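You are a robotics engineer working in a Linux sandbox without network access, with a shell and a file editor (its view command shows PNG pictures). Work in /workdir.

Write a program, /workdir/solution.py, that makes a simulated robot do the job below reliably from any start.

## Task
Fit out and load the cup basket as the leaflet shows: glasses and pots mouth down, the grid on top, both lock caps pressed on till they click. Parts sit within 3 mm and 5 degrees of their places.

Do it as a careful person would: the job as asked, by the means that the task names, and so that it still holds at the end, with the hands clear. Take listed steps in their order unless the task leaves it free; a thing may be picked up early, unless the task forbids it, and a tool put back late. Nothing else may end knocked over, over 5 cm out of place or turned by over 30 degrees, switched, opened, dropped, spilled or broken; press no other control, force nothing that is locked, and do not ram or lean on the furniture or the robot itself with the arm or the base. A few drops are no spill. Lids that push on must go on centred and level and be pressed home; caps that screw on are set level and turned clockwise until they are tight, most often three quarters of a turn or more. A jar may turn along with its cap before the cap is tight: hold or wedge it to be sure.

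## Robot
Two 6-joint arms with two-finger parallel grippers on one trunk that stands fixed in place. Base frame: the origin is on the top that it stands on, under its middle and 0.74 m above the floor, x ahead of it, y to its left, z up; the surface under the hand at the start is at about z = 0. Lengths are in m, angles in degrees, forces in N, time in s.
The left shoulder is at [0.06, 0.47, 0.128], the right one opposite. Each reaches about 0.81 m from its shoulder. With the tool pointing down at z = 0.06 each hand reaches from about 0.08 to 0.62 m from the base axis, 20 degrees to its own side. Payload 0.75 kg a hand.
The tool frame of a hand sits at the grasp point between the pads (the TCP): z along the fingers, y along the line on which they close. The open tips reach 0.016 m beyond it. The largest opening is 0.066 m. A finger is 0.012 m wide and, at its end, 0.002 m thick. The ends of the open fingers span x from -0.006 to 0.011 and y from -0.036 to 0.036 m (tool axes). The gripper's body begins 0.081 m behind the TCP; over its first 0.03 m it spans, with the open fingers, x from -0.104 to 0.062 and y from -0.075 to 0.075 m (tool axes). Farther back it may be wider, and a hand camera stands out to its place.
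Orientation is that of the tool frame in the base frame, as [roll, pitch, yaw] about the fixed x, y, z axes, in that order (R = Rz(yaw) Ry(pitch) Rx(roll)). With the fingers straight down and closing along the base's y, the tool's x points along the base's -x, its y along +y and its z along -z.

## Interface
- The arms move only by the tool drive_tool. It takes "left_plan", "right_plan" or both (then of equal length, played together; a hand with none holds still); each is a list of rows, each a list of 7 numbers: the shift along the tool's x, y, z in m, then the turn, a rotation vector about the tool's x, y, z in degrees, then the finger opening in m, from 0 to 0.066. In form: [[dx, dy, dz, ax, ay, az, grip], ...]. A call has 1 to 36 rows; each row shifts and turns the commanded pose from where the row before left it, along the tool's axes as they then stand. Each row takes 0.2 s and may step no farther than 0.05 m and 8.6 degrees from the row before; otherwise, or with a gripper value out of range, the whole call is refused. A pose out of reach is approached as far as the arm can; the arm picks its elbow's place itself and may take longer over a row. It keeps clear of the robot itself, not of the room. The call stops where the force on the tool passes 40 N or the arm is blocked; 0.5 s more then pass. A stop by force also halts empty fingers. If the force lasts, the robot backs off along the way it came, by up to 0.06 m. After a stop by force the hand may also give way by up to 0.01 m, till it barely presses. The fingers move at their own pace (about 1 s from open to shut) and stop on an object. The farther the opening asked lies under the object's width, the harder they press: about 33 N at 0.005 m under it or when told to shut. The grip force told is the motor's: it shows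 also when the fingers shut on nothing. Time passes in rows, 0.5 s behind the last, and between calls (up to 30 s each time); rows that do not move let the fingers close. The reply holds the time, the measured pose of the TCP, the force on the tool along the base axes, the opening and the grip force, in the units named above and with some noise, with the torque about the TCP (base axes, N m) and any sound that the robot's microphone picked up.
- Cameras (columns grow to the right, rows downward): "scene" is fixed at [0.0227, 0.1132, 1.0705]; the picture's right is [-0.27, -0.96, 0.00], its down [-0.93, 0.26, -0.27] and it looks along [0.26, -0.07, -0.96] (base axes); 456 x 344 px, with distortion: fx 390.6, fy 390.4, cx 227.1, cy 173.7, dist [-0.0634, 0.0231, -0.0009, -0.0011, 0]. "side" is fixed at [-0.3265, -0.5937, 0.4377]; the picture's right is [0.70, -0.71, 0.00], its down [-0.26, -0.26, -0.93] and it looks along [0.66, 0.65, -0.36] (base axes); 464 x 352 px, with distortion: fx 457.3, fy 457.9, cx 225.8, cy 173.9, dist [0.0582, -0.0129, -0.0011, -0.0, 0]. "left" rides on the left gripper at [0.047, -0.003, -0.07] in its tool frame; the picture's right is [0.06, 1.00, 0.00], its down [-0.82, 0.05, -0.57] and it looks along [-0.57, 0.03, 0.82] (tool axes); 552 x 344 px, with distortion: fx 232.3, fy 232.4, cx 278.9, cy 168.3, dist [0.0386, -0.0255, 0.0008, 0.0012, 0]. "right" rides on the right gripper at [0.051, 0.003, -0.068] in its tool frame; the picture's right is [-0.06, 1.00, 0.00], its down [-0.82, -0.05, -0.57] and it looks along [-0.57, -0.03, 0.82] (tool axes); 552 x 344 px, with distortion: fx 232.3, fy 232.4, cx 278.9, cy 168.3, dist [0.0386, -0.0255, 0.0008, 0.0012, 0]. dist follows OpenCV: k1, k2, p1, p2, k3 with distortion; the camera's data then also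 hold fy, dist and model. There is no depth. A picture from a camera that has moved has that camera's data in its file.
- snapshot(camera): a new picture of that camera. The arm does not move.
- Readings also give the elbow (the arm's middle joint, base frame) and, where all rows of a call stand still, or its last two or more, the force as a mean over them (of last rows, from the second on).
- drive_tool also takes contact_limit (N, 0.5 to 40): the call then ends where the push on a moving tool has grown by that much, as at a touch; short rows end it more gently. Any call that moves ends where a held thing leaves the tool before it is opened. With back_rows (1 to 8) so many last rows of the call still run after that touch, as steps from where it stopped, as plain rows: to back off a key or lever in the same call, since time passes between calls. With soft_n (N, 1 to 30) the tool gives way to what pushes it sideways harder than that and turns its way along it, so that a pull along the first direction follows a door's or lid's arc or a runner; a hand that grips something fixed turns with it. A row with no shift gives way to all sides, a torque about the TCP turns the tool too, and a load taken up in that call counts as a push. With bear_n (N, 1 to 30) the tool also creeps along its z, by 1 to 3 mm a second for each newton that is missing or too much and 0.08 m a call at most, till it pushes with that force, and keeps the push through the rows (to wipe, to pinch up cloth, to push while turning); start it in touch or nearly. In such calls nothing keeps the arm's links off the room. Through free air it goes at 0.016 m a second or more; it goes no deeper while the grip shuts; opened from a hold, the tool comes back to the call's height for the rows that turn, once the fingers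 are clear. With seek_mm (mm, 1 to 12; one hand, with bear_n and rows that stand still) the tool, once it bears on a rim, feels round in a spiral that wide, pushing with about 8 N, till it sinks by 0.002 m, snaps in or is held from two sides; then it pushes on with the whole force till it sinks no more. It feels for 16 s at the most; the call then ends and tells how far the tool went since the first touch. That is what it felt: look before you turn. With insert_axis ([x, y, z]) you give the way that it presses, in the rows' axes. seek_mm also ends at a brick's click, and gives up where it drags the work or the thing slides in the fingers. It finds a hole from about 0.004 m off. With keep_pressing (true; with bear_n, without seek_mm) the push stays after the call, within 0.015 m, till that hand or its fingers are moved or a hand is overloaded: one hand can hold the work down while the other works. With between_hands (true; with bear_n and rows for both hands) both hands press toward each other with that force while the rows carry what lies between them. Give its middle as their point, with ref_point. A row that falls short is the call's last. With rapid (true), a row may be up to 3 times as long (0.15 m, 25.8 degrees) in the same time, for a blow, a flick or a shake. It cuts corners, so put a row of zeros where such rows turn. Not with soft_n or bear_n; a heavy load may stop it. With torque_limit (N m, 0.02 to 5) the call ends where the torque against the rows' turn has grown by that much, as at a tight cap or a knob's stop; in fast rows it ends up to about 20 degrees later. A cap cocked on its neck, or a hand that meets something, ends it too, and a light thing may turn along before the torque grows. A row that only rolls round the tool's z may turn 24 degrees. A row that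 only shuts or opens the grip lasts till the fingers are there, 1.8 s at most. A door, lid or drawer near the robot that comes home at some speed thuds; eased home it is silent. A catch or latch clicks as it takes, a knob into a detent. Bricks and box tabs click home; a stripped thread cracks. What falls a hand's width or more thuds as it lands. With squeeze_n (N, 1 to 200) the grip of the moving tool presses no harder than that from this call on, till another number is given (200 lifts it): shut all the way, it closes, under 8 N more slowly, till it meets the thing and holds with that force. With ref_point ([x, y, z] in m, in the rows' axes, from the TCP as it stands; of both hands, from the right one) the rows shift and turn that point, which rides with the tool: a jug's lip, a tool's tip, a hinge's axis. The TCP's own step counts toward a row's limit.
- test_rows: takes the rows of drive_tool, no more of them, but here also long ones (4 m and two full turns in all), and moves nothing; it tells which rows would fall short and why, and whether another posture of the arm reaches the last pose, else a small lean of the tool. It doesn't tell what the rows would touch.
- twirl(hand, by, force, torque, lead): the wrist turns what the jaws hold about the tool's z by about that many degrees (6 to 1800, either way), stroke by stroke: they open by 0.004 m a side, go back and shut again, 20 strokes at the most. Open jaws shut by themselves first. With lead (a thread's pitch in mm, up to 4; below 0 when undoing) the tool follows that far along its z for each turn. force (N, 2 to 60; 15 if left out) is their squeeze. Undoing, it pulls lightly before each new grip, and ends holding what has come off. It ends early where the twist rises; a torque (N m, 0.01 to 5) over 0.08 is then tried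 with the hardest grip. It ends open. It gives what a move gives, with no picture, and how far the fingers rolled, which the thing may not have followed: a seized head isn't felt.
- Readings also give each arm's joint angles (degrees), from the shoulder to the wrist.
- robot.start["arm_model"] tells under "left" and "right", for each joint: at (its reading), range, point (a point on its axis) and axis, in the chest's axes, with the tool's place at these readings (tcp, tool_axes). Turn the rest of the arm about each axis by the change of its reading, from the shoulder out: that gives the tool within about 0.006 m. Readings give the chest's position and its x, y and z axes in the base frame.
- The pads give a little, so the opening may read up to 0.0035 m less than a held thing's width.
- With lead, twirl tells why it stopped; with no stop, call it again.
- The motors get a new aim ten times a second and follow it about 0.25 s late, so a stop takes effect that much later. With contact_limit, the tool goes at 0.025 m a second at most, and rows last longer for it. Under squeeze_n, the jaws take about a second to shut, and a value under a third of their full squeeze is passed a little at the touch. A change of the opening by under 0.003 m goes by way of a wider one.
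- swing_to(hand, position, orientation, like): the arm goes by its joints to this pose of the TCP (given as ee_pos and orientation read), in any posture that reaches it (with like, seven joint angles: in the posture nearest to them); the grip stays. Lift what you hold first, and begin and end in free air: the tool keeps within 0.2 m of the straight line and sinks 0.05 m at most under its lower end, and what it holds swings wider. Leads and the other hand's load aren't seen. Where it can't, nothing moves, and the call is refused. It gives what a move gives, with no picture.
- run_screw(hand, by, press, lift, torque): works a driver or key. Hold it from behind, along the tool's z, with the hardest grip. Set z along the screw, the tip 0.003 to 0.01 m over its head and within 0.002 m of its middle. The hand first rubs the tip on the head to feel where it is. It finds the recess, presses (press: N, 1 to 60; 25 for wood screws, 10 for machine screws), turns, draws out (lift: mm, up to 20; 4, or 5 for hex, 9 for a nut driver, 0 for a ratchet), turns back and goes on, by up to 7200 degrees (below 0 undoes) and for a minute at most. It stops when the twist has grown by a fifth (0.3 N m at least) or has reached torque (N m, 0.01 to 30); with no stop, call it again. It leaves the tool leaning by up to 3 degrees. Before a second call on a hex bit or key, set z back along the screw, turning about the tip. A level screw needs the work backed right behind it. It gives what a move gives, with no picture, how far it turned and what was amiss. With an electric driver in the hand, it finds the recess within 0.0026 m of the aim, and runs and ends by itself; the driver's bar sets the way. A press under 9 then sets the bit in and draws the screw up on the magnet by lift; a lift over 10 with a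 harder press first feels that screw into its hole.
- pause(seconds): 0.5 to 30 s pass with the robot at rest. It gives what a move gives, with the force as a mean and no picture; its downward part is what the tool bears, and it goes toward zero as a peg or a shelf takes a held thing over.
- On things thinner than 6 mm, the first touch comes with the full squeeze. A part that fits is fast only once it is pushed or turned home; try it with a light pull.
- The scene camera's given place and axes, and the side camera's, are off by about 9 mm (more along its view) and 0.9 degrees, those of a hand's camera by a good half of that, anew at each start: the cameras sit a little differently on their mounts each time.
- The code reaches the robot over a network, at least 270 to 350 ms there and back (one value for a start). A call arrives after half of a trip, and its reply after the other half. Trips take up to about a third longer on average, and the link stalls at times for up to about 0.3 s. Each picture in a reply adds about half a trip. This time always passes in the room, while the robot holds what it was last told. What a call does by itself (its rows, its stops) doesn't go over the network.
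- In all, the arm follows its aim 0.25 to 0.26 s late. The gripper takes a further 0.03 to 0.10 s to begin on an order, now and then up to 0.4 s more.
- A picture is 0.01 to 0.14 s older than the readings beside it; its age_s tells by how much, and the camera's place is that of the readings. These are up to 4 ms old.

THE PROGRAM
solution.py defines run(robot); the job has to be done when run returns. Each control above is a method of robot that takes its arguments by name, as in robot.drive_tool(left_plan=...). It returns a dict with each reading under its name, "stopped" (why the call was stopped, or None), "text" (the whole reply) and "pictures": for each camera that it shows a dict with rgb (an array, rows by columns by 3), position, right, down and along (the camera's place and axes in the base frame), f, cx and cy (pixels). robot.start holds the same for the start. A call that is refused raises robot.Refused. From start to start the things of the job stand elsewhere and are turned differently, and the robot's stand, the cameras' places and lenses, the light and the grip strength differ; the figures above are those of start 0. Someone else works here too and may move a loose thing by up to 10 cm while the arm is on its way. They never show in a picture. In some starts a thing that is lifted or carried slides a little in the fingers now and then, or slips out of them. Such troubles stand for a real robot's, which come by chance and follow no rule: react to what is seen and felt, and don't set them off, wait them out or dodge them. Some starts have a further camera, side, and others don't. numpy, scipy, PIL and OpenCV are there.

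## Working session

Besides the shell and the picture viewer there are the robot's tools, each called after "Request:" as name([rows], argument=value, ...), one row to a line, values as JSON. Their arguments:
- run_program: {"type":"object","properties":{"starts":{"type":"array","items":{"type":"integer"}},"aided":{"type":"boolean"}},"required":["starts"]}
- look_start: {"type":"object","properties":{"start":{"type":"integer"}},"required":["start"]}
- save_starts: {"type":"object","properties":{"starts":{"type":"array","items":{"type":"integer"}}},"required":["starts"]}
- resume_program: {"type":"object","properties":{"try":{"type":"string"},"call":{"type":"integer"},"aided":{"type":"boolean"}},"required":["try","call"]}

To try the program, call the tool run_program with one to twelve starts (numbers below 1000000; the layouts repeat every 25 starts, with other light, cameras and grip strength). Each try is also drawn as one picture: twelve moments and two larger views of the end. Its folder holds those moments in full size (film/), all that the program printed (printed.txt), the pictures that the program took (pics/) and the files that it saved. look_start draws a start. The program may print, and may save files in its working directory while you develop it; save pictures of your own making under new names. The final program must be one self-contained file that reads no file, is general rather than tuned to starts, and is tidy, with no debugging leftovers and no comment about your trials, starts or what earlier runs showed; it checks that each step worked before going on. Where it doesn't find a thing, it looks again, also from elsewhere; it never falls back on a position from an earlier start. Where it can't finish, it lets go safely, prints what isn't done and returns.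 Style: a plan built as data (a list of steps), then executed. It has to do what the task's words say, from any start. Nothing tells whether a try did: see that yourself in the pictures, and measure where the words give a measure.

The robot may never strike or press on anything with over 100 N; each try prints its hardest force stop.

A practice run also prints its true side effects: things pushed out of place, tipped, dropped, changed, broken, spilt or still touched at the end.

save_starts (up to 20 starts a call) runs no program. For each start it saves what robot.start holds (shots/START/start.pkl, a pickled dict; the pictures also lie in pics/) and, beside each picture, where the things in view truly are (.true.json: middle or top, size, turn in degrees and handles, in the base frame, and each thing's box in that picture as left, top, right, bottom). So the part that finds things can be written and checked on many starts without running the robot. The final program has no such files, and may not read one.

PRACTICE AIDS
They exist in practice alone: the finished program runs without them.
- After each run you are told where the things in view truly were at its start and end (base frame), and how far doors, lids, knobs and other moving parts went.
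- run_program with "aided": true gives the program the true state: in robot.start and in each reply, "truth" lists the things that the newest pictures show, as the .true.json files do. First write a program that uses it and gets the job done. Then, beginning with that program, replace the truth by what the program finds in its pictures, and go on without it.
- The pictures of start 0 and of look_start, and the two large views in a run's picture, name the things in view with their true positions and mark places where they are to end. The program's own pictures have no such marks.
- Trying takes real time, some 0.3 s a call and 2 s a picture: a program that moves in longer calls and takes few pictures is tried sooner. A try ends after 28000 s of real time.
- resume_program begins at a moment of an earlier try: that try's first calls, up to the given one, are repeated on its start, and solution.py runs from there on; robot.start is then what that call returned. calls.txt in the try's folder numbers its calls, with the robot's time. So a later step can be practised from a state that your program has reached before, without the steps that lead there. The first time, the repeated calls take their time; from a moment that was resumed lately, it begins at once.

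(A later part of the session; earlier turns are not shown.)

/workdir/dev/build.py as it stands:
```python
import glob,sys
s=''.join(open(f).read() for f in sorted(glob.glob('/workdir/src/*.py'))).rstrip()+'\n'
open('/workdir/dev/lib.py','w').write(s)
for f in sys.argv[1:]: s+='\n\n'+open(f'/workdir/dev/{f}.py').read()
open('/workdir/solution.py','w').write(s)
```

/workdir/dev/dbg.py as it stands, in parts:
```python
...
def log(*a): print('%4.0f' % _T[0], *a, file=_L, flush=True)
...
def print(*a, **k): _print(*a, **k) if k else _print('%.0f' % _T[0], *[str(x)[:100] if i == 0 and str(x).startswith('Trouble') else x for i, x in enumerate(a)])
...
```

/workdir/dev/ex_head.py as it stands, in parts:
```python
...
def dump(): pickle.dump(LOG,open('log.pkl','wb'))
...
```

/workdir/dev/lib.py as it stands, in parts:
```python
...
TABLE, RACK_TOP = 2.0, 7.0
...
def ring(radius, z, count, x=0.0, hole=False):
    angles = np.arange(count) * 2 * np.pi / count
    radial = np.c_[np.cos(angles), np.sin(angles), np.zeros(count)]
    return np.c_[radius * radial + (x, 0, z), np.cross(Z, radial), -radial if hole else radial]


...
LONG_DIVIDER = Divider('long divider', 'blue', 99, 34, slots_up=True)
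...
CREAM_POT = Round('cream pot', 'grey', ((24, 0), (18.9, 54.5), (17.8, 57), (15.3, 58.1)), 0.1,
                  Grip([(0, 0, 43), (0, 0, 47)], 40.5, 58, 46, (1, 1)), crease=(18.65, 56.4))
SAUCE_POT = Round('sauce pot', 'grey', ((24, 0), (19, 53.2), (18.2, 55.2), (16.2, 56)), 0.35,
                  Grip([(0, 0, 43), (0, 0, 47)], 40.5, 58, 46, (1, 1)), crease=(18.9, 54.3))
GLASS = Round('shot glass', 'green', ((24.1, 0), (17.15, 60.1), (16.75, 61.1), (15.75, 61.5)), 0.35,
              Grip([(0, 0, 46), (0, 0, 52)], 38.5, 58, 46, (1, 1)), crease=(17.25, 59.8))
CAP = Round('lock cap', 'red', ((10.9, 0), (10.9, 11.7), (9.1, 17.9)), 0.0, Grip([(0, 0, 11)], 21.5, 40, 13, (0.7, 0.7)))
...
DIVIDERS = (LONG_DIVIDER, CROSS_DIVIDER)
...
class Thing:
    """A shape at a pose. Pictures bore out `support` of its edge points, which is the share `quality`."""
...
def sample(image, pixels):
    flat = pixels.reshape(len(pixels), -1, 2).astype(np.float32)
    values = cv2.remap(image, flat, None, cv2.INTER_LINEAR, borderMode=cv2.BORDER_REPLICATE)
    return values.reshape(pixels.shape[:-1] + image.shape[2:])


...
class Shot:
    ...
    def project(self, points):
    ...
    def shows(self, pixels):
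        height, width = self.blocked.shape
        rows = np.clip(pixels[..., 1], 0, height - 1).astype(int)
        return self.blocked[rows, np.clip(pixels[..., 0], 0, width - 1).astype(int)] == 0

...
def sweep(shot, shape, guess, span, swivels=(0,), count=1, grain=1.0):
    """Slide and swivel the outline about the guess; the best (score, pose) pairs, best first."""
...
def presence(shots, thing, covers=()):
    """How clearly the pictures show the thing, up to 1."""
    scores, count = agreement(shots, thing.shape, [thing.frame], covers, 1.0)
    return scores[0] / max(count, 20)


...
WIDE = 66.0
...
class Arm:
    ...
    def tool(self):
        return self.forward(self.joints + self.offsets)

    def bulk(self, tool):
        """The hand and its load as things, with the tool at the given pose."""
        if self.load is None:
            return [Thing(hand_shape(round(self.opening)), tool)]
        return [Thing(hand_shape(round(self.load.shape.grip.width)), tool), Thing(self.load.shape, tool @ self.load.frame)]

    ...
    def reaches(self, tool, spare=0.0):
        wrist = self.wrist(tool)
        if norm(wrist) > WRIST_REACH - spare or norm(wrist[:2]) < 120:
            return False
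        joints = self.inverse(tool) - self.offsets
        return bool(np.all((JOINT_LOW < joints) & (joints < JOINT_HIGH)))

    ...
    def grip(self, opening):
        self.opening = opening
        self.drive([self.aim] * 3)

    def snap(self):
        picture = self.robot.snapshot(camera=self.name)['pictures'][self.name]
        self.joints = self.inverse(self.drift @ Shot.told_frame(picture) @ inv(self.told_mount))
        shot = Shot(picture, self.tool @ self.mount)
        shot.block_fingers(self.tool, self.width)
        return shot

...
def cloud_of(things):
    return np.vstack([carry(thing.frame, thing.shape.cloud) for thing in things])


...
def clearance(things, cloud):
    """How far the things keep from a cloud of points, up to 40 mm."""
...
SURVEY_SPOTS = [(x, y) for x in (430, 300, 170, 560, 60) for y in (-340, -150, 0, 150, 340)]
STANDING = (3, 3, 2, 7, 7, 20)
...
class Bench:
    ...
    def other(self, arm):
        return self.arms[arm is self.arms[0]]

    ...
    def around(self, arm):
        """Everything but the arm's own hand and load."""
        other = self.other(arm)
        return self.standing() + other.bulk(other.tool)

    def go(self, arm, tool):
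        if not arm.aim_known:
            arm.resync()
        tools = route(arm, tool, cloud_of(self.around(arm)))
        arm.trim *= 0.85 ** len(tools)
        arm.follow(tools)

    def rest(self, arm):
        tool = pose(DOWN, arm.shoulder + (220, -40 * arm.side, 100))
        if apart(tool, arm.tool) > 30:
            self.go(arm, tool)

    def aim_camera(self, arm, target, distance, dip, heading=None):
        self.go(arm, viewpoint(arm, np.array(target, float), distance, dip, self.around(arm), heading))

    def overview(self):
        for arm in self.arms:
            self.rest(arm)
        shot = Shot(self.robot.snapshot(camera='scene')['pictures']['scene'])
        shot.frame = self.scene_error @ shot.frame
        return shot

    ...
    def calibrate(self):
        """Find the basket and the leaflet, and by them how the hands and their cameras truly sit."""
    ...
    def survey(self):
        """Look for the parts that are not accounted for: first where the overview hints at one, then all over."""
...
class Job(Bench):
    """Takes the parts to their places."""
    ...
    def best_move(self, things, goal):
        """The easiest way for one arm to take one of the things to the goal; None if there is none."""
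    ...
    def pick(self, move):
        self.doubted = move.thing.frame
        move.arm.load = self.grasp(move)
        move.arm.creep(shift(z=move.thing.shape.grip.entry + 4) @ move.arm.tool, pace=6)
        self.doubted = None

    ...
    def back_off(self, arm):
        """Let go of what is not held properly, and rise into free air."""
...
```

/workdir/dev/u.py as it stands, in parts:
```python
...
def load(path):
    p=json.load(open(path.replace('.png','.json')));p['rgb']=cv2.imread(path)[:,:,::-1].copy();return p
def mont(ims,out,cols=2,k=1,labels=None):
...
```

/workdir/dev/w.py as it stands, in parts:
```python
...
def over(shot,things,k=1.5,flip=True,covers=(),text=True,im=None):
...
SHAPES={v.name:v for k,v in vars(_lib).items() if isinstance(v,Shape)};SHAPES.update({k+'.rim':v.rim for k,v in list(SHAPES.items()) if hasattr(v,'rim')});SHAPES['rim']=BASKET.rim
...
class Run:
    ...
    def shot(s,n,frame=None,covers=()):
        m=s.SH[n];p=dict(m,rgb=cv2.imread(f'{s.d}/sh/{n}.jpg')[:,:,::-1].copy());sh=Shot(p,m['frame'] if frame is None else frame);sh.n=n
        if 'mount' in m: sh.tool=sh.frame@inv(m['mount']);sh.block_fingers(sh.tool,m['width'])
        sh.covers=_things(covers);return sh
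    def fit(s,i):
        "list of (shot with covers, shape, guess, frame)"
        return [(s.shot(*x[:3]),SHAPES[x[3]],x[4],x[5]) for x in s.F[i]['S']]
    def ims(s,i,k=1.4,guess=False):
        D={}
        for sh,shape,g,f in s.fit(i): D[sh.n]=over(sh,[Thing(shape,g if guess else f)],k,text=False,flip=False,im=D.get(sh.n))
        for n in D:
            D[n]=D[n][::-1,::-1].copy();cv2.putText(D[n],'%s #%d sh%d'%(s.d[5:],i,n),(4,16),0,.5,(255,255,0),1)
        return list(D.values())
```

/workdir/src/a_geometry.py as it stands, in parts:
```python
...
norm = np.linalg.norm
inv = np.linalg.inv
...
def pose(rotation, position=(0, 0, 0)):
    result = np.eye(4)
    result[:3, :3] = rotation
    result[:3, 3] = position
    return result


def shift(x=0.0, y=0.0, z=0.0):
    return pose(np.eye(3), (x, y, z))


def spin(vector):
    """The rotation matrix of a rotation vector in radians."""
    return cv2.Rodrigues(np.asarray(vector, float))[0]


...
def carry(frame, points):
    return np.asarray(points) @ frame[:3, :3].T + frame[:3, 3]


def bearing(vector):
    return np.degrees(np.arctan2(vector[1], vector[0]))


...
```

View /workdir/v/a.png

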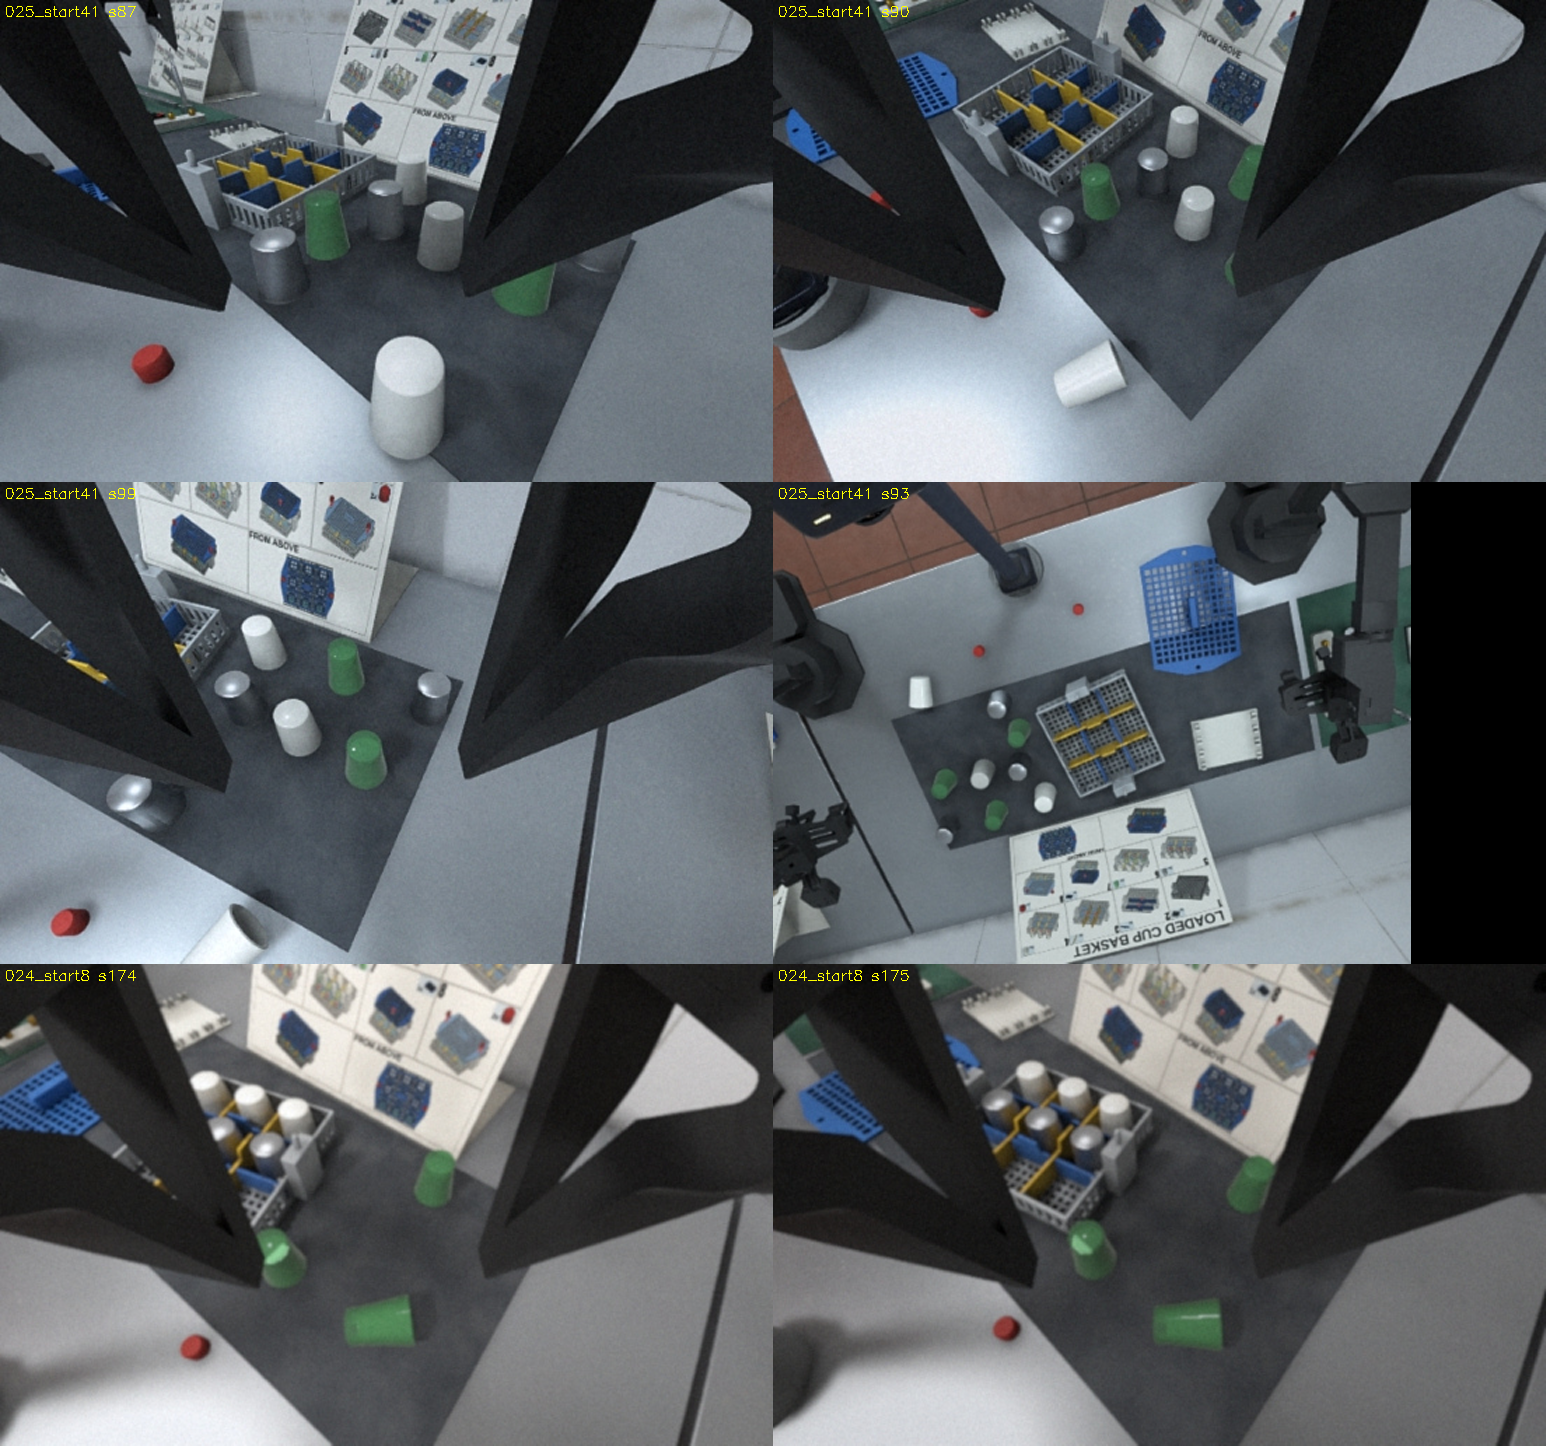

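```bash
cd /workdir && cat > dev/pots2.py <<'E'
from w import *
D=[]
for d in sorted(glob.glob('runs/01[4-9]*/fits.pkl')+glob.glob('runs/02*/fits.pkl')):
    name=d.split('/')[1]
    try: R=Run(name)
    except Exception as e: print(name,e);continue
    k=0
    for i,f in enumerate(R.F):
        if 'S' not in f: break
        n=f['S'][-1][3];w=f['who']
        if 'pot' not in n: continue
        if w=='detect' and f['S'][0][6]>.5*f['S'][0][7] and k<70: k+=1
        elif w=='grasp' and R.F[i-1]['who']!='grasp' and f['S'][-1][6]>20: pass
        else: continue
        D.append((name,i,w,f['S'][0][0],f['S'][0][1],f['S'][0][5],n,f['S'][0][6]/f['S'][0][7]))
    print(name,k,end='; ')
pickle.dump(D,open('dev/pots2.pkl','wb'));print(len(D))
E
./py dev/pots2.py; cat > dev/t.py <<'E'
from w import *
import warnings;warnings.simplefilter('ignore')
D=pickle.load(open('dev/pots2.pkl','rb'));RS={};O=[]
for name,i,w,n,cam,fr,kind,q in D:
    R=RS.get(name) or RS.setdefault(name,Run(name));sh=R.shot(n,cam)
    top=np.array([ring(r,56.5,24)[:,:3] for r in (3,6,9,12,14.5)])
    az=np.radians(bearing(carry(inv(fr),sh.eye))+np.arange(-60,61,15))
    side=np.array([[((23.5-z*.09)*np.cos(a),(23.5-z*.09)*np.sin(a),z) for a in az] for z in (10,20,30,40,48)])
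    out=ring(36,0,24)[:,:3]
    g=lambda P:np.where(sh.shows(sh.project(carry(fr,P)))[...,None],sample(sh.rgb,sh.project(carry(fr,P))),np.nan)
    u=sh.project(carry(fr,SHAPES[kind].cloud));c=(u.min(0)+u.max(0))/2;S=int(np.ptp(u,axis=0).max()*1.3)
    crop=cv2.resize(cv2.getRectSubPix(sh.picture['rgb'],(S,S),tuple(map(float,c))),(80,80))[::-1,::-1]
    grey=sh.rgb.mean(2)[sh.blocked==0]
    O.append(dict(s=name,i=i,w=w,n=kind,q=q,p=presence([sh],Thing(SHAPES[kind],fr)),fr=fr,top=g(top),side=g(side),out=g(out),crop=crop,pct=np.percentile(grey,(10,50,90,99)),eye=carry(inv(fr),sh.eye)))
pickle.dump(O,open('dev/pots3.pkl','wb'))
E
time ./py dev/t.py
```

```text
016_start0 0; 016_start3 0; 016_start7 0; 017_start0 0; 017_start3 0; 017_start4 0; 017_start5 0; 018_start0 0; 018_start14 0; 018_start3 0; 018_start4 0; 018_start5 0; 018_start9 0; 019_start0 11; 019_start14 9; 019_start3 35; 019_start4 30; 019_start5 8; 019_start9 14; 020_start0 0; 020_start10 0; 020_start11 0; 020_start2 0; 021_start0 9; 021_start11 8; 021_start2 9; 021_start7 12; 023_start0 9; 023_start1 8; 023_start11 8; 023_start13 11; 023_start2 9; 023_start7 10; 024_start10 13; 024_start12 7; 024_start14 16; 024_start15 28; 024_start16 12; 024_start17 28; 024_start3 14; 024_start4 15; 024_start5 10; 024_start6 8; 024_start8 10; 024_start9 12; 025_start41 70; 025_start6 70; 603
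real	0m11.994s
user	0m11.014s
sys	0m0.698s
```

```bash
cd /workdir && cat > dev/t.py <<'E'
from w import *
import warnings;warnings.simplefilter('ignore')
D=pickle.load(open('dev/pots3.pkl','rb'))
def score(d):
    t=d['top'].mean(2);s=d['side'].mean(2);o=d['out'].mean(1);T=np.nanmedian(d['top'].reshape(-1,3),0);p=np.nanpercentile(t,(25,75))
    return -1.79*np.log(np.log(p[1]/p[0])+.02)+4.35*np.log(np.nanmedian(s)/np.nanmedian(o))+55*(T[0]-T[2])/T.mean()+12.3*np.log(p[0]/d['pct'][3])+.2
S=np.array([score(d) for d in D]);print(np.histogram(S[~np.isnan(S)],np.arange(-20,21,2))[0],np.isnan(S).sum())
o=sorted(np.argsort(abs(S))[:108],key=lambda k:S[k]);ims=[]
for k in o:
    im=D[k]['crop'].copy();cv2.putText(im,'%.1f %s'%(S[k],D[k]['s'][9:]+D[k]['w'][0]),(1,10),0,.35,(255,255,0),1);cv2.putText(im,'%.2f %.2f'%(D[k]['q'],D[k]['p']),(1,77),0,.35,(0,255,255),1);ims.append(im)
mont(ims,'v/a.png',18)
E
./py dev/t.py
```

```text
[  0   0   0   1   5  28  82 143  68   1   2   2  13  31  90 119  15   3   0   0] 0
```

View /workdir/v/a.png

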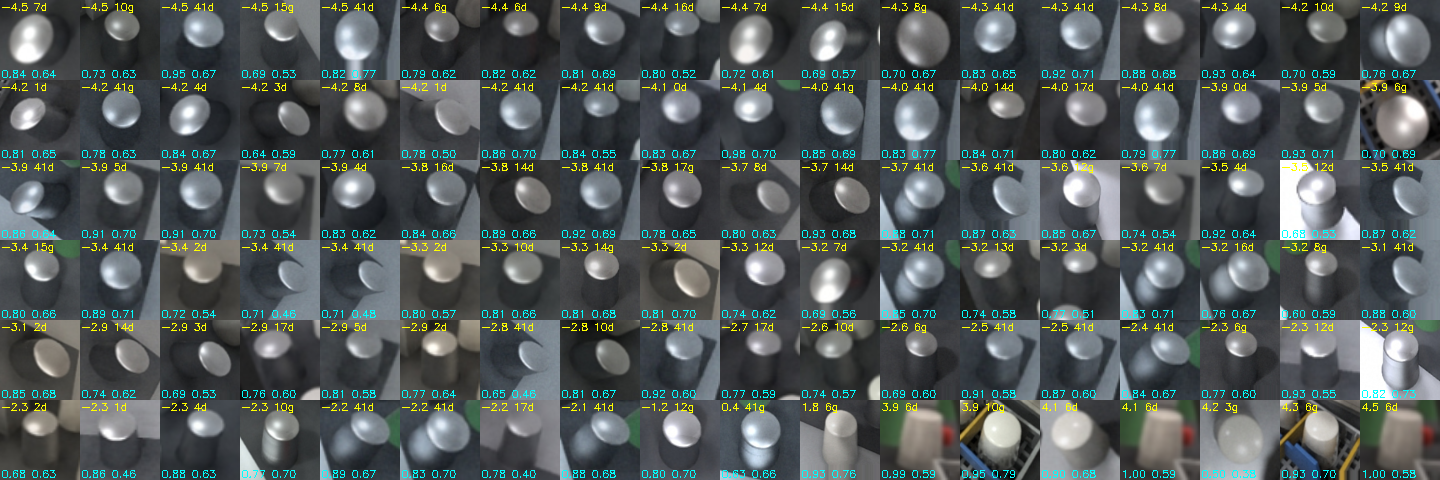

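```bash
cd /workdir && cat > dev/t.py <<'E'
from w import *
import warnings;warnings.simplefilter('ignore')
from scipy.optimize import minimize
D=pickle.load(open('dev/pots3.pkl','rb'))
def feats(d):
    t=d['top'].mean(2);s=d['side'].mean(2);o=d['out'].mean(1);T=np.nanmedian(d['top'].reshape(-1,3),0);p=np.nanpercentile(t,(25,75));q=np.nanpercentile(s,(25,50,75))
    a=np.nanpercentile(np.r_[t.ravel()[::2],s.ravel()],(10,25,50,75,90));w=d['pct'][3]
    return dict(patch=np.log(np.log(p[1]/p[0])+.02),so=np.log(q[1]/np.nanmedian(o)),tint=(T[0]-T[2])/T.mean(),t25=np.log(p[0]/w),t75=np.log(p[1]/w),s25=np.log(q[0]/w),s50=np.log(q[1]/w),s75=np.log(q[2]/w),med=np.log(d['pct'][1]/w),out=np.log(np.nanmedian(o)/w),a10=np.log(a[0]/w),a25=np.log(a[1]/w),a50=np.log(a[2]/w))
F=[feats(d) for d in D];N=list(F[0]);G=np.array([[f[k] for k in N] for f in F]);W=np.array([d['w'][0] for d in D])
y=G[:,:4]@(-1.79,4.35,55,12.3)+.2>1;sg=2*y-1;res=[]
for n in(2,3,4):
  for ks in itertools.combinations(range(len(N)),n):
    X=np.c_[G[:,ks],np.ones(len(G))];sd=np.r_[X[:,:-1].std(0),0]
    r=minimize(lambda b:np.logaddexp(0,-sg*(X@b)).sum()+.3*((b*sd)**2).sum(),np.zeros(n+1));m=sg*(X@r.x)
    res.append((n,r.fun,[N[k] for k in ks],r.x,np.sort(m[W=='d'])[:3],np.sort(m[W=='g'])[:3]))
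for n in(2,3,4):
    for r in sorted([r for r in res if r[0]==n],key=lambda r:r[1])[:6]: print('%.1f'%r[1],*r[2:])
E
./py dev/t.py; grep MAP runs/025_start6/log.txt | head -3
```

```text
16.1 ['t25', 'a10'] [12.94  7.7  14.27] [0.68 1.57 1.68] [-0.7   0.11  0.96]
16.6 ['so', 't25'] [ 5.33 17.16  5.63] [0.21 0.76 1.96] [0.12 1.08 1.65]
17.0 ['t25', 's25'] [14.97  6.74 13.75] [0.7  1.   1.38] [-0.48 -0.07  0.85]
17.2 ['so', 'a50'] [ 4.89 16.82  5.88] [0.14 0.86 1.66] [-0.08  0.22  0.72]
18.5 ['a10', 'a50'] [ 7.51 12.19 13.84] [-0.77  1.53  1.55] [-1.71 -0.11 -0.  ]
19.2 ['tint', 't25'] [90.58 17.14  3.26] [-0.63 -0.06  0.07] [0.12 1.23 1.86]
10.5 ['tint', 't25', 'a10'] [63.85 10.78  5.6   8.69] [1.25 2.11 2.3 ] [0.68 1.06 1.1 ]
10.5 ['tint', 't25', 's25'] [64.1  10.81  5.52  8.54] [1.24 2.12 2.28] [0.73 1.12 1.15]
10.7 ['patch', 't25', 'a10'] [-2.29 11.44  6.05  6.73] [1.37 1.53 2.34] [1.78 1.81 2.01]
10.8 ['so', 't25', 'a10'] [ 3.55 12.09  5.1  10.25] [0.76 2.22 2.32] [0.5  0.95 1.62]
10.9 ['so', 'tint', 't25'] [ 4.04 64.83 13.45  2.14] [1.77 1.96 2.04] [0.87 1.55 1.73]
11.0 ['so', 't25', 's25'] [ 3.67 12.96  4.53  9.78] [0.77 2.35 2.49] [0.67 1.17 1.56]
8.0 ['patch', 'tint', 't25', 'a10'] [-1.88 51.57  9.12  5.01  3.81] [1.98 2.47 2.47] [1.91 2.26 2.29]
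8.1 ['patch', 'tint', 't25', 's25'] [-1.84 53.54  9.42  4.76  3.6 ] [1.84 2.33 2.39] [1.96 2.16 2.32]
8.2 ['so', 'tint', 't25', 'a10'] [ 2.83 51.55 10.38  4.02  6.54] [2.08 2.61 3.11] [0.56 1.44 1.62]
8.2 ['so', 'tint', 't25', 's25'] [ 2.82 51.66 10.49  3.94  6.43] [2.09 2.6  3.13] [0.62 1.48 1.6 ]
8.4 ['patch', 'so', 't25', 'a10'] [-1.83  2.98 10.49  4.43  5.1 ] [1.61 2.25 2.27] [1.76 1.85 2.29]
8.5 ['patch', 'tint', 'a10', 'a50'] [-2.04 49.63  5.31  8.39  3.82] [1.52 1.87 2.07] [1.35 1.71 1.73]
 220 MAP cream pot [ 144. -252.    1.    0.] 0.91; sauce pot [ 414. -180.    3.   -0.] 1.00; sauce pot [ 337. -175.    3.    0.] 0.81; cream pot [ 303. -248.    2.   -0.] 0.96; sauce pot [ 227. -291.    2.    0.] 0.86; long divider [431. 295.   9. 106.] 0.69; long divider [460. 302.   8. 106.] 0.75; cross divider [490. 311.   6. 106.] 0.82; cross divider [519. 319.   4. 106.] 0.80; lock cap [104.  10.  -1.   0.] 0.93; shot glass [ 245. -178.    1.    0.] 0.72; shot glass [ 324. -362.    3.   -0.] 0.67; shot glass [ 435. -251.    2.   -0.] 0.73; lock cap [ 371. -245.    1.    0.] 1.00; grid [131. 288.   3.   1.] 0.94 missing ['cream pot']
 657 MAP sauce pot [ 414. -180.    3.   -0.] 0.99; sauce pot [ 338. -176.    2.    0.] 0.80; sauce pot [ 227. -290.    1.   -0.] 0.81; lock cap [104.  10.  -1.   0.] 0.93; shot glass [ 245. -178.    1.    0.] 0.72; shot glass [ 324. -362.    3.   -0.] 0.67; shot glass [ 435. -251.    2.   -0.] 0.73; lock cap [ 371. -245.    1.    0.] 1.00; grid [131. 288.   3.   1.] 0.94 missing ['cream pot']
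 777 MAP sauce pot [ 414. -180.    3.   -0.] 1.00; sauce pot [ 338. -176.    3.    0.] 0.81; sauce pot [ 227. -290.    2.    0.] 0.88; lock cap [105.  10.  -1.   0.] 0.92; shot glass [ 245. -178.    1.    0.] 0.72; shot glass [ 324. -362.    3.   -0.] 0.67; shot glass [ 435. -251.    2.   -0.] 0.73; lock cap [ 371. -245.    1.    0.] 1.00; grid [131. 288.   3.   1.] 0.94 missing ['cream pot']
```

```bash
cd /workdir && cat > dev/t.py <<'E'
from w import *
R=Run('025_start6');p=(529,-327);ims=[]
for n in range(20,75):
    m=R.SH[n];sh=R.shot(n);u=sh.project(np.array([[*p,55.]]))
    if 5<u[0,0]<547 and 5<u[0,1]<340 and (norm(sh.eye-[*p,20])<600 or 'arm' not in m):
        s,f=sweep(sh,SAUCE_POT,shift(*p,TABLE),15)[0];t=fit([sh],SAUCE_POT,f,STANDING)
        print(n,m.get('arm'),sh.eye,u,sh.shows(u),'%.2f'%s,f[:3,3],'%.2f %.2f'%(t.quality,presence([sh],t)))
        ims.append(over(sh,[t],1.2))
mont(ims[:6],'v/a.png',2)
E
./py dev/t.py; grep CAL runs/025_start6/log.txt
```

```text
25 None [  21.5  172.6 1057.1] [[281.91  55.21]] [ True] 0.34 [ 522.15 -313.3     2.  ] 0.49 0.13
28 right [ 197.45 -232.42  352.67] [[ 38.69 117.77]] [ True] 0.42 [ 529.   -328.95    2.  ] 0.87 0.55
29 right [ 248.91 -387.35  354.21] [[256.92 219.38]] [ True] 0.47 [ 527.22 -328.78    2.  ] 0.78 0.51
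35 right [ 364.67 -363.24  352.42] [[276.16 162.91]] [ True] 0.48 [ 527.54 -325.54    2.  ] 0.74 0.45
36 right [ 344.72 -224.2   339.09] [[115.85  70.9 ]] [ True] 0.48 [ 525.97 -327.      2.  ] 0.77 0.55
37 left [333.3  121.55 321.43] [[214.43 227.59]] [ True] 0.31 [ 521.82 -322.21    2.  ] 0.76 0.44
40 right [ 240.44 -375.16  352.65] [[234.31 220.45]] [ True] 0.47 [ 529. -327.    2.] 0.89 0.55
41 right [ 259.71 -206.3   353.81] [[ 64.13 103.49]] [ True] 0.43 [ 527.2 -328.8    2. ] 0.79 0.55
45 right [ 127.17 -394.27  352.44] [[144.52 236.4 ]] [False] 0.00 [ 513.84 -314.      2.  ] 0.06 0.06
50 right [ 450.67 -369.49  341.39] [[303.14  73.1 ]] [ True] 0.46 [ 527.72 -325.72    2.  ] 0.73 0.40
63 left [377.39  78.94 167.21] [[392.34 300.18]] [False] 0.00 [ 513.6 -342.4    2. ] 0.00 0.00
64 right [149.98 -18.59 315.03] [[ 72.13 157.72]] [False] 0.00 [ 531.38 -331.76    2.  ] 0.48 0.34
65 left [379.22  80.73 148.78] [[399.16 314.93]] [False] 0.00 [ 513.71 -342.29    2.  ] 0.00 0.00
66 right [149.98 -18.49 314.83] [[ 72.05 157.76]] [False] 0.00 [ 543.27 -343.65    2.  ] 0.44 0.08
67 left [379.72  80.84 135.25] [[400.67 327.48]] [False] 0.00 [ 513.8 -342.2    2. ] 0.00 0.00
68 right [149.98 -18.39 314.73] [[ 72.04 157.71]] [False] 0.00 [ 526.62 -341.27    2.  ] 0.24 0.02
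69 left [380.22  80.84 154.18] [[395.65 310.43]] [ True] 0.23 [ 527.09 -332.74    2.  ] 0.80 0.40
70 right [149.88 -18.   314.33] [[ 71.88 157.81]] [False] 0.00 [ 519.49 -338.89    2.  ] 0.24 0.09
  72 CAL [array([ 21.,  -0.,   0., -48.,  58.,  23.]), array([-3.,  3., -8., 80., -8., 62.])] [341.2  23.8   1.7 -96.    0.1] leaflet [495.6 -47.7   0.    0.   30. ] [-21.  18.]
```

View /workdir/v/a.png

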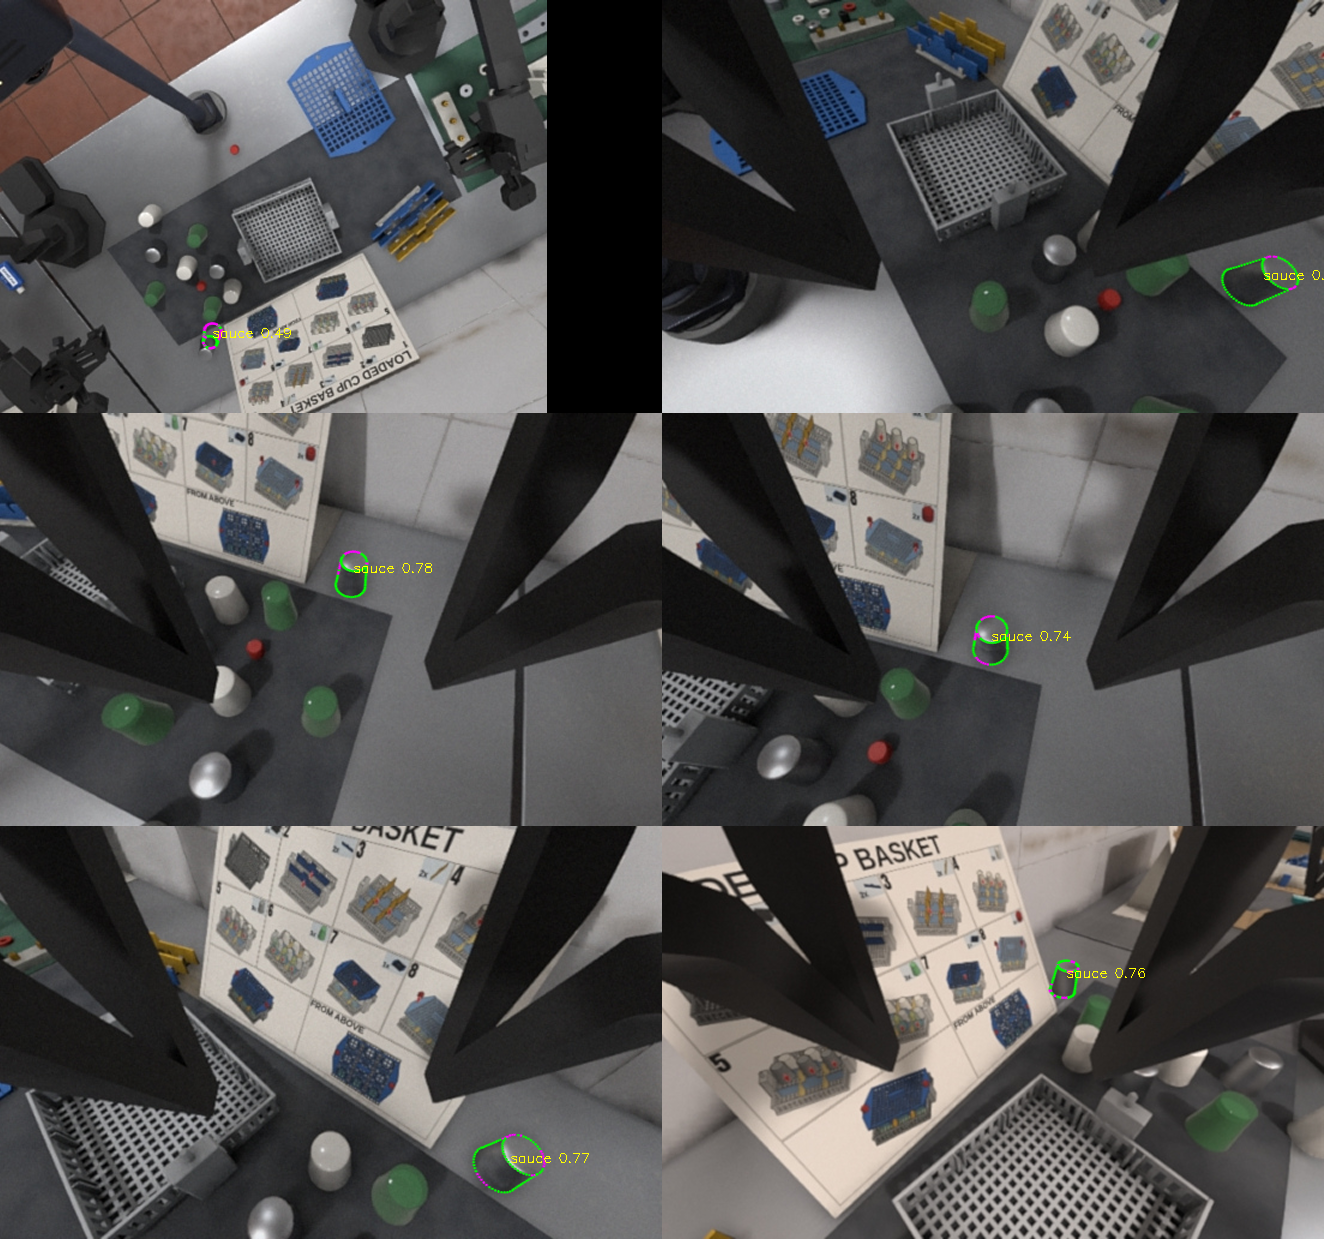

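```bash
cd /workdir && cp -r src dev/src_v3
cat > dev/t3.py <<'E'
def _run(robot):
    job = Job(robot); job.calibrate(); job.home = job.basket.frame[:2, 3]; job.survey(); rng = np.random.default_rng(int(job.home[0] * 100))
    for shape in (SAUCE_POT, CREAM_POT, CAP, GLASS, SAUCE_POT, CAP, CREAM_POT, LONG_DIVIDER):
        try:
            things = [t for t in job.loose if t.shape is shape]
            if not things: continue
            th = things[rng.integers(len(things))]
            move = job.best_move([th], th.frame)
            if not move: continue
            a = move.arm; job.rest(job.other(a)); job.pick(move)
            for k in range(20):
                d = rng.uniform(0, 6.3); T = shift(z=rng.uniform(30, 70)) @ pose(spin(np.r_[np.cos(d), np.sin(d), 0] * (.2 if shape in DIVIDERS else .75)) @ a.tool[:3, :3], a.tool[:3, 3])
                if a.reaches(T) and clearance(a.bulk(T), cloud_of(job.around(a))) > 15: job.go(a, T); break
            a.load = None; a.grip(WIDE); log('DROP', shape.name, a.tool[:3, 3]); p = a.tool[:2, 3]
            job.back_off(a)
            for dip, h in ((80, None), (55, 80)):
                job.aim_camera(a, (*p, 30), 330, dip, h); log('VIEW', a.snap().n, p)
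        except Trouble as t:
            print(t)
            for a in job.arms: job.back_off(a)
    log('SCENE', job.overview().n)
    for p in SURVEY_SPOTS:
        a = job.arms[int(p[1] < 0)]
        try: job.rest(job.other(a)); job.aim_camera(a, (*p, 30), 330, 80); log('VIEW', a.snap().n, np.array(p))
        except Trouble: pass
    job.overview()
E
python3 dev/build.py dbg t3
```

```text
(no output)
```

Request:
run_program(starts=[35,31,27,37], aided=true)

```text
start 35: the program ran to its end; ended at 421 s after 230 calls; force stops 0; side effects: none; picture: runs/026_start35/film.png
truly, at the start (base frame, m): cup basket middle [0.384, 0.018, 0.048], turned 93.0 degrees; long divider middle [0.462, 0.312, 0.03], turned -105.0 degrees; cross divider middle [0.52, 0.296, 0.03], turned -105.0 degrees; long divider middle [0.491, 0.304, 0.03], turned -105.0 degrees; cross divider middle [0.549, 0.288, 0.03], turned -105.0 degrees; shot glass middle [0.229, -0.075, 0.033], turned 57.0 degrees; shot glass middle [0.38, -0.351, 0.033], turned 88.0 degrees; shot glass middle [0.478, -0.257, 0.033], turned 90.0 degrees; sauce pot middle [0.244, -0.225, 0.03], turned 68.0 degrees; sauce pot middle [0.395, -0.191, 0.03], turned 85.0 degrees; sauce pot middle [0.488, -0.343, 0.03], turned 57.0 degrees; cream pot middle [0.266, -0.368, 0.031], turned 63.0 degrees; cream pot middle [0.367, -0.271, 0.031], turned 99.0 degrees; cream pot middle [0.468, -0.164, 0.031], turned 116.0 degrees; cover grid middle [0.257, 0.328, 0.017], turned -3.0 degrees; lock cap middle [0.232, -0.294, 0.011], turned -75.0 degrees
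truly, at the end (base frame, m): cup basket middle [0.384, 0.018, 0.048], turned 93.0 degrees; long divider middle [0.462, 0.312, 0.03], turned -105.0 degrees; cross divider middle [0.52, 0.296, 0.03], turned -105.0 degrees; long divider middle [0.491, 0.304, 0.03], turned -105.0 degrees; cross divider middle [0.549, 0.288, 0.03], turned -105.0 degrees; shot glass middle [0.229, -0.075, 0.033], turned 57.0 degrees; shot glass middle [0.38, -0.351, 0.033], turned 88.0 degrees; shot glass middle [0.506, -0.285, 0.022], turned -39.0 degrees; sauce pot middle [0.244, -0.225, 0.03], turned 68.0 degrees; sauce pot middle [0.385, -0.222, 0.03], turned 85.0 degrees; sauce pot middle [0.531, -0.359, 0.03], turned 62.0 degrees; cream pot middle [0.266, -0.368, 0.031], turned 63.0 degrees; cream pot middle [0.378, -0.29, 0.031], turned 127.0 degrees; cream pot middle [0.449, -0.227, 0.023], turned 159.0 degrees; cover grid middle [0.257, 0.328, 0.017], turned -3.0 degrees; lock cap middle [0.219, -0.345, 0.011], turned 56.0 degrees
420 end t=420 cpu=24 shots=87

start 31: the program ran to its end; ended at 462 s after 238 calls; force stops 0; side effects: none; picture: runs/026_start31/film.png
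truly, at the start (base frame, m): 
truly, at the end (base frame, m): cup basket middle [0.346, 0.02, 0.048], turned -97.0 degrees; long divider middle [0.441, 0.289, 0.03], turned -75.0 degrees; cross divider middle [0.499, 0.305, 0.03], turned -75.0 degrees; long divider middle [0.47, 0.297, 0.03], turned -75.0 degrees; cross divider middle [0.528, 0.313, 0.03], turned -75.0 degrees; shot glass middle [0.243, -0.179, 0.033], turned 89.0 degrees; shot glass middle [0.32, -0.362, 0.033], turned 112.0 degrees; shot glass middle [0.524, -0.322, 0.021], turned -68.0 degrees; sauce pot middle [0.203, -0.266, 0.03], turned 109.0 degrees; sauce pot middle [0.344, -0.175, 0.03], turned 80.0 degrees; sauce pot middle [0.584, -0.318, 0.021], turned -161.0 degrees; cream pot middle [0.081, -0.151, 0.021], turned -104.0 degrees; cream pot middle [0.291, -0.161, 0.022], turned -8.0 degrees; cream pot middle [0.416, -0.184, 0.031], turned 89.0 degrees; cover grid middle [0.138, 0.286, 0.017], turned 1.0 degrees; lock cap middle [0.0, -0.018, 0.011], turned 72.0 degrees
461 end t=461 cpu=32 shots=88

start 27: the program ran to its end; ended at 496 s after 253 calls; force stops 0; side effects: none; picture: runs/026_start27/film.png
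truly, at the start (base frame, m): 
truly, at the end (base frame, m): 
495 end t=495 cpu=50 shots=93

start 37: the program ran to its end; ended at 475 s after 259 calls; force stops 0; side effects: none; picture: runs/026_start37/film.png
truly, at the start (base frame, m): 
truly, at the end (base frame, m): cup basket middle [0.373, -0.044, 0.048], turned -90.0 degrees; long divider middle [0.473, 0.236, 0.03], turned -86.0 degrees; cross divider middle [0.535, 0.241, 0.03], turned -86.0 degrees; long divider middle [0.526, 0.245, 0.029], turned -86.0 degrees; cross divider middle [0.563, 0.243, 0.03], turned -86.0 degrees; shot glass middle [0.287, -0.234, 0.033], turned 88.0 degrees; shot glass middle [0.359, -0.438, 0.033], turned 69.0 degrees; shot glass middle [0.445, -0.314, 0.033], turned 84.0 degrees; sauce pot middle [0.142, -0.196, 0.021], turned -118.0 degrees; sauce pot middle [0.397, -0.205, 0.03], turned 75.0 degrees; sauce pot middle [0.533, -0.375, 0.03], turned 100.0 degrees; cream pot middle [0.155, -0.338, 0.029], turned 54.0 degrees; cream pot middle [0.334, -0.389, 0.022], turned -139.0 degrees; cream pot middle [0.501, -0.256, 0.023], turned -11.0 degrees; cover grid middle [0.23, 0.243, 0.017], turned 22.0 degrees; lock cap middle [0.158, -0.127, 0.011], turned -73.0 degrees
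225 the right arm stopped: stopped in row 2 (right hand): the held thing left the tool; the commanded pose is now the measured one
474 end t=474 cpu=25 shots=94
```

```bash
cd /workdir && ./lg 026_start37 210 228; for s in 35 31 27 37; do grep -h "DROP\|SCENE" runs/026_start$s/log.txt | tr '\n' ';' | tr -s ' '; echo; done; cat > dev/t.py <<'E'
from w import *
ims=[]
for s in (35,31,27,37):
    R=Run('026_start%d'%s);ims.append(cv2.resize(R.shot(len(R.SH)-1).picture['rgb'],None,fx=1.8,fy=1.8,interpolation=cv2.INTER_CUBIC))
mont(ims,'v/a.png',2)
E
./py dev/t.py
```

```text
 211     fit#107 grasp shot glass[48] 83/97 [-1.8  1.   3.9 -8.4  8.7 -0. ]
 211     presence shot glass 0.77
 214    settle right [-0.6 -1.3 -2.1 -1.2 -5.3  3.8] F [0.8 0.2 1.8]
 214     fit#108 grasp shot glass[48] 84/97 shot glass[49] 84/97 [ 0.1  0.1  0.2  3.1 -3.  -0.3]
 214     fit#109 grasp shot glass[49] 84/97 [-0.  -0.   0.   0.2 -0.2 -0. ]
 214     presence shot glass 0.74
 215    settle right [-0.7 -1.2 -1.5  2.1 -2.   3.6] F [-0.8 -0.8  0.3]
 219    settle right [-0.2 -0.5 -0.2  2.2 -0.8 -1.3] F [ 0.4 -0.2  1.7]
 221    grip right 0 36.0 F [1.9 1.4 4.8]
 224    go right [ 280.7 -230.5  164.7] [ 65.  66.  85. -30. 103. -23.]
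 225 STOP left stopped in row 2 (right hand): the held thing left the tool; the commanded pose is now the measured one [ 279.6  430.6  228.4 -179.8  179.5] [0.6 0.1 1.1] 66.10
 225 STOP right stopped in row 2 (right hand): the held thing left the tool; the commanded pose is now the measured one [ 281.9 -228.9  109.1  -90.2  178.9] [2.8 2.7 0.7] 0.0
 225 TROUBLE the right arm stopped: stopped in row 2 (right hand): the held thing left the tool; the commanded pose is now the measured one
 226    grip right 8.0 8.0 F [3.  3.1 0.6]
 122 DROP sauce pot [ 393.5 -188.1 139. ]; 146 DROP cream pot [ 366.3 -265.7 149. ]; 173 DROP lock cap [ 231.9 -287.9 107.7]; 201 DROP shot glass [ 479.1 -252.5 146.6]; 230 DROP sauce pot [ 490. -341.2 151.1]; 263 DROP lock cap [226.8 113.8 70.8]; 300 DROP cream pot [ 467.1 -158.8 170.2]; 311 SCENE 60;
 145 DROP sauce pot [ 529.3 -329. 157.6]; 176 DROP cream pot [ 304.1 -245.7 141.9]; 207 DROP lock cap [109.9 11.5 100.5]; 246 DROP shot glass [ 431.7 -247.6 164.7]; 275 DROP sauce pot [ 227.7 -290. 153. ]; 301 DROP lock cap [ 369.2 -242.8 108.5]; 334 DROP cream pot [ 137. -246.1 158.3]; 344 SCENE 61;
 149 DROP sauce pot [ 215.8 -260.2 143. ]; 178 DROP cream pot [ 466.5 -234. 143.4]; 212 DROP lock cap [199.4 92.5 76.5]; 248 DROP shot glass [ 225.2 -164.4 154.7]; 276 DROP sauce pot [ 500.2 -405.6 162.7]; 305 DROP lock cap [138. -89.2 87.8]; 338 DROP cream pot [ 400.8 -306.8 158.1]; 373 DROP long divider [471. 186.3 148.9]; 383 SCENE 66;
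 142 DROP sauce pot [ 187.9 -244.8 138.1]; 172 DROP cream pot [ 477. -232. 140.5]; 200 DROP lock cap [ 199.1 -102.4 74.3]; 252 DROP sauce pot [ 385. -220.8 164. ]; 287 DROP lock cap [159.5 3. 98.4]; 318 DROP cream pot [ 358.2 -302. 155.8]; 352 DROP long divider [504.8 233.6 151.2]; 362 SCENE 67;
```

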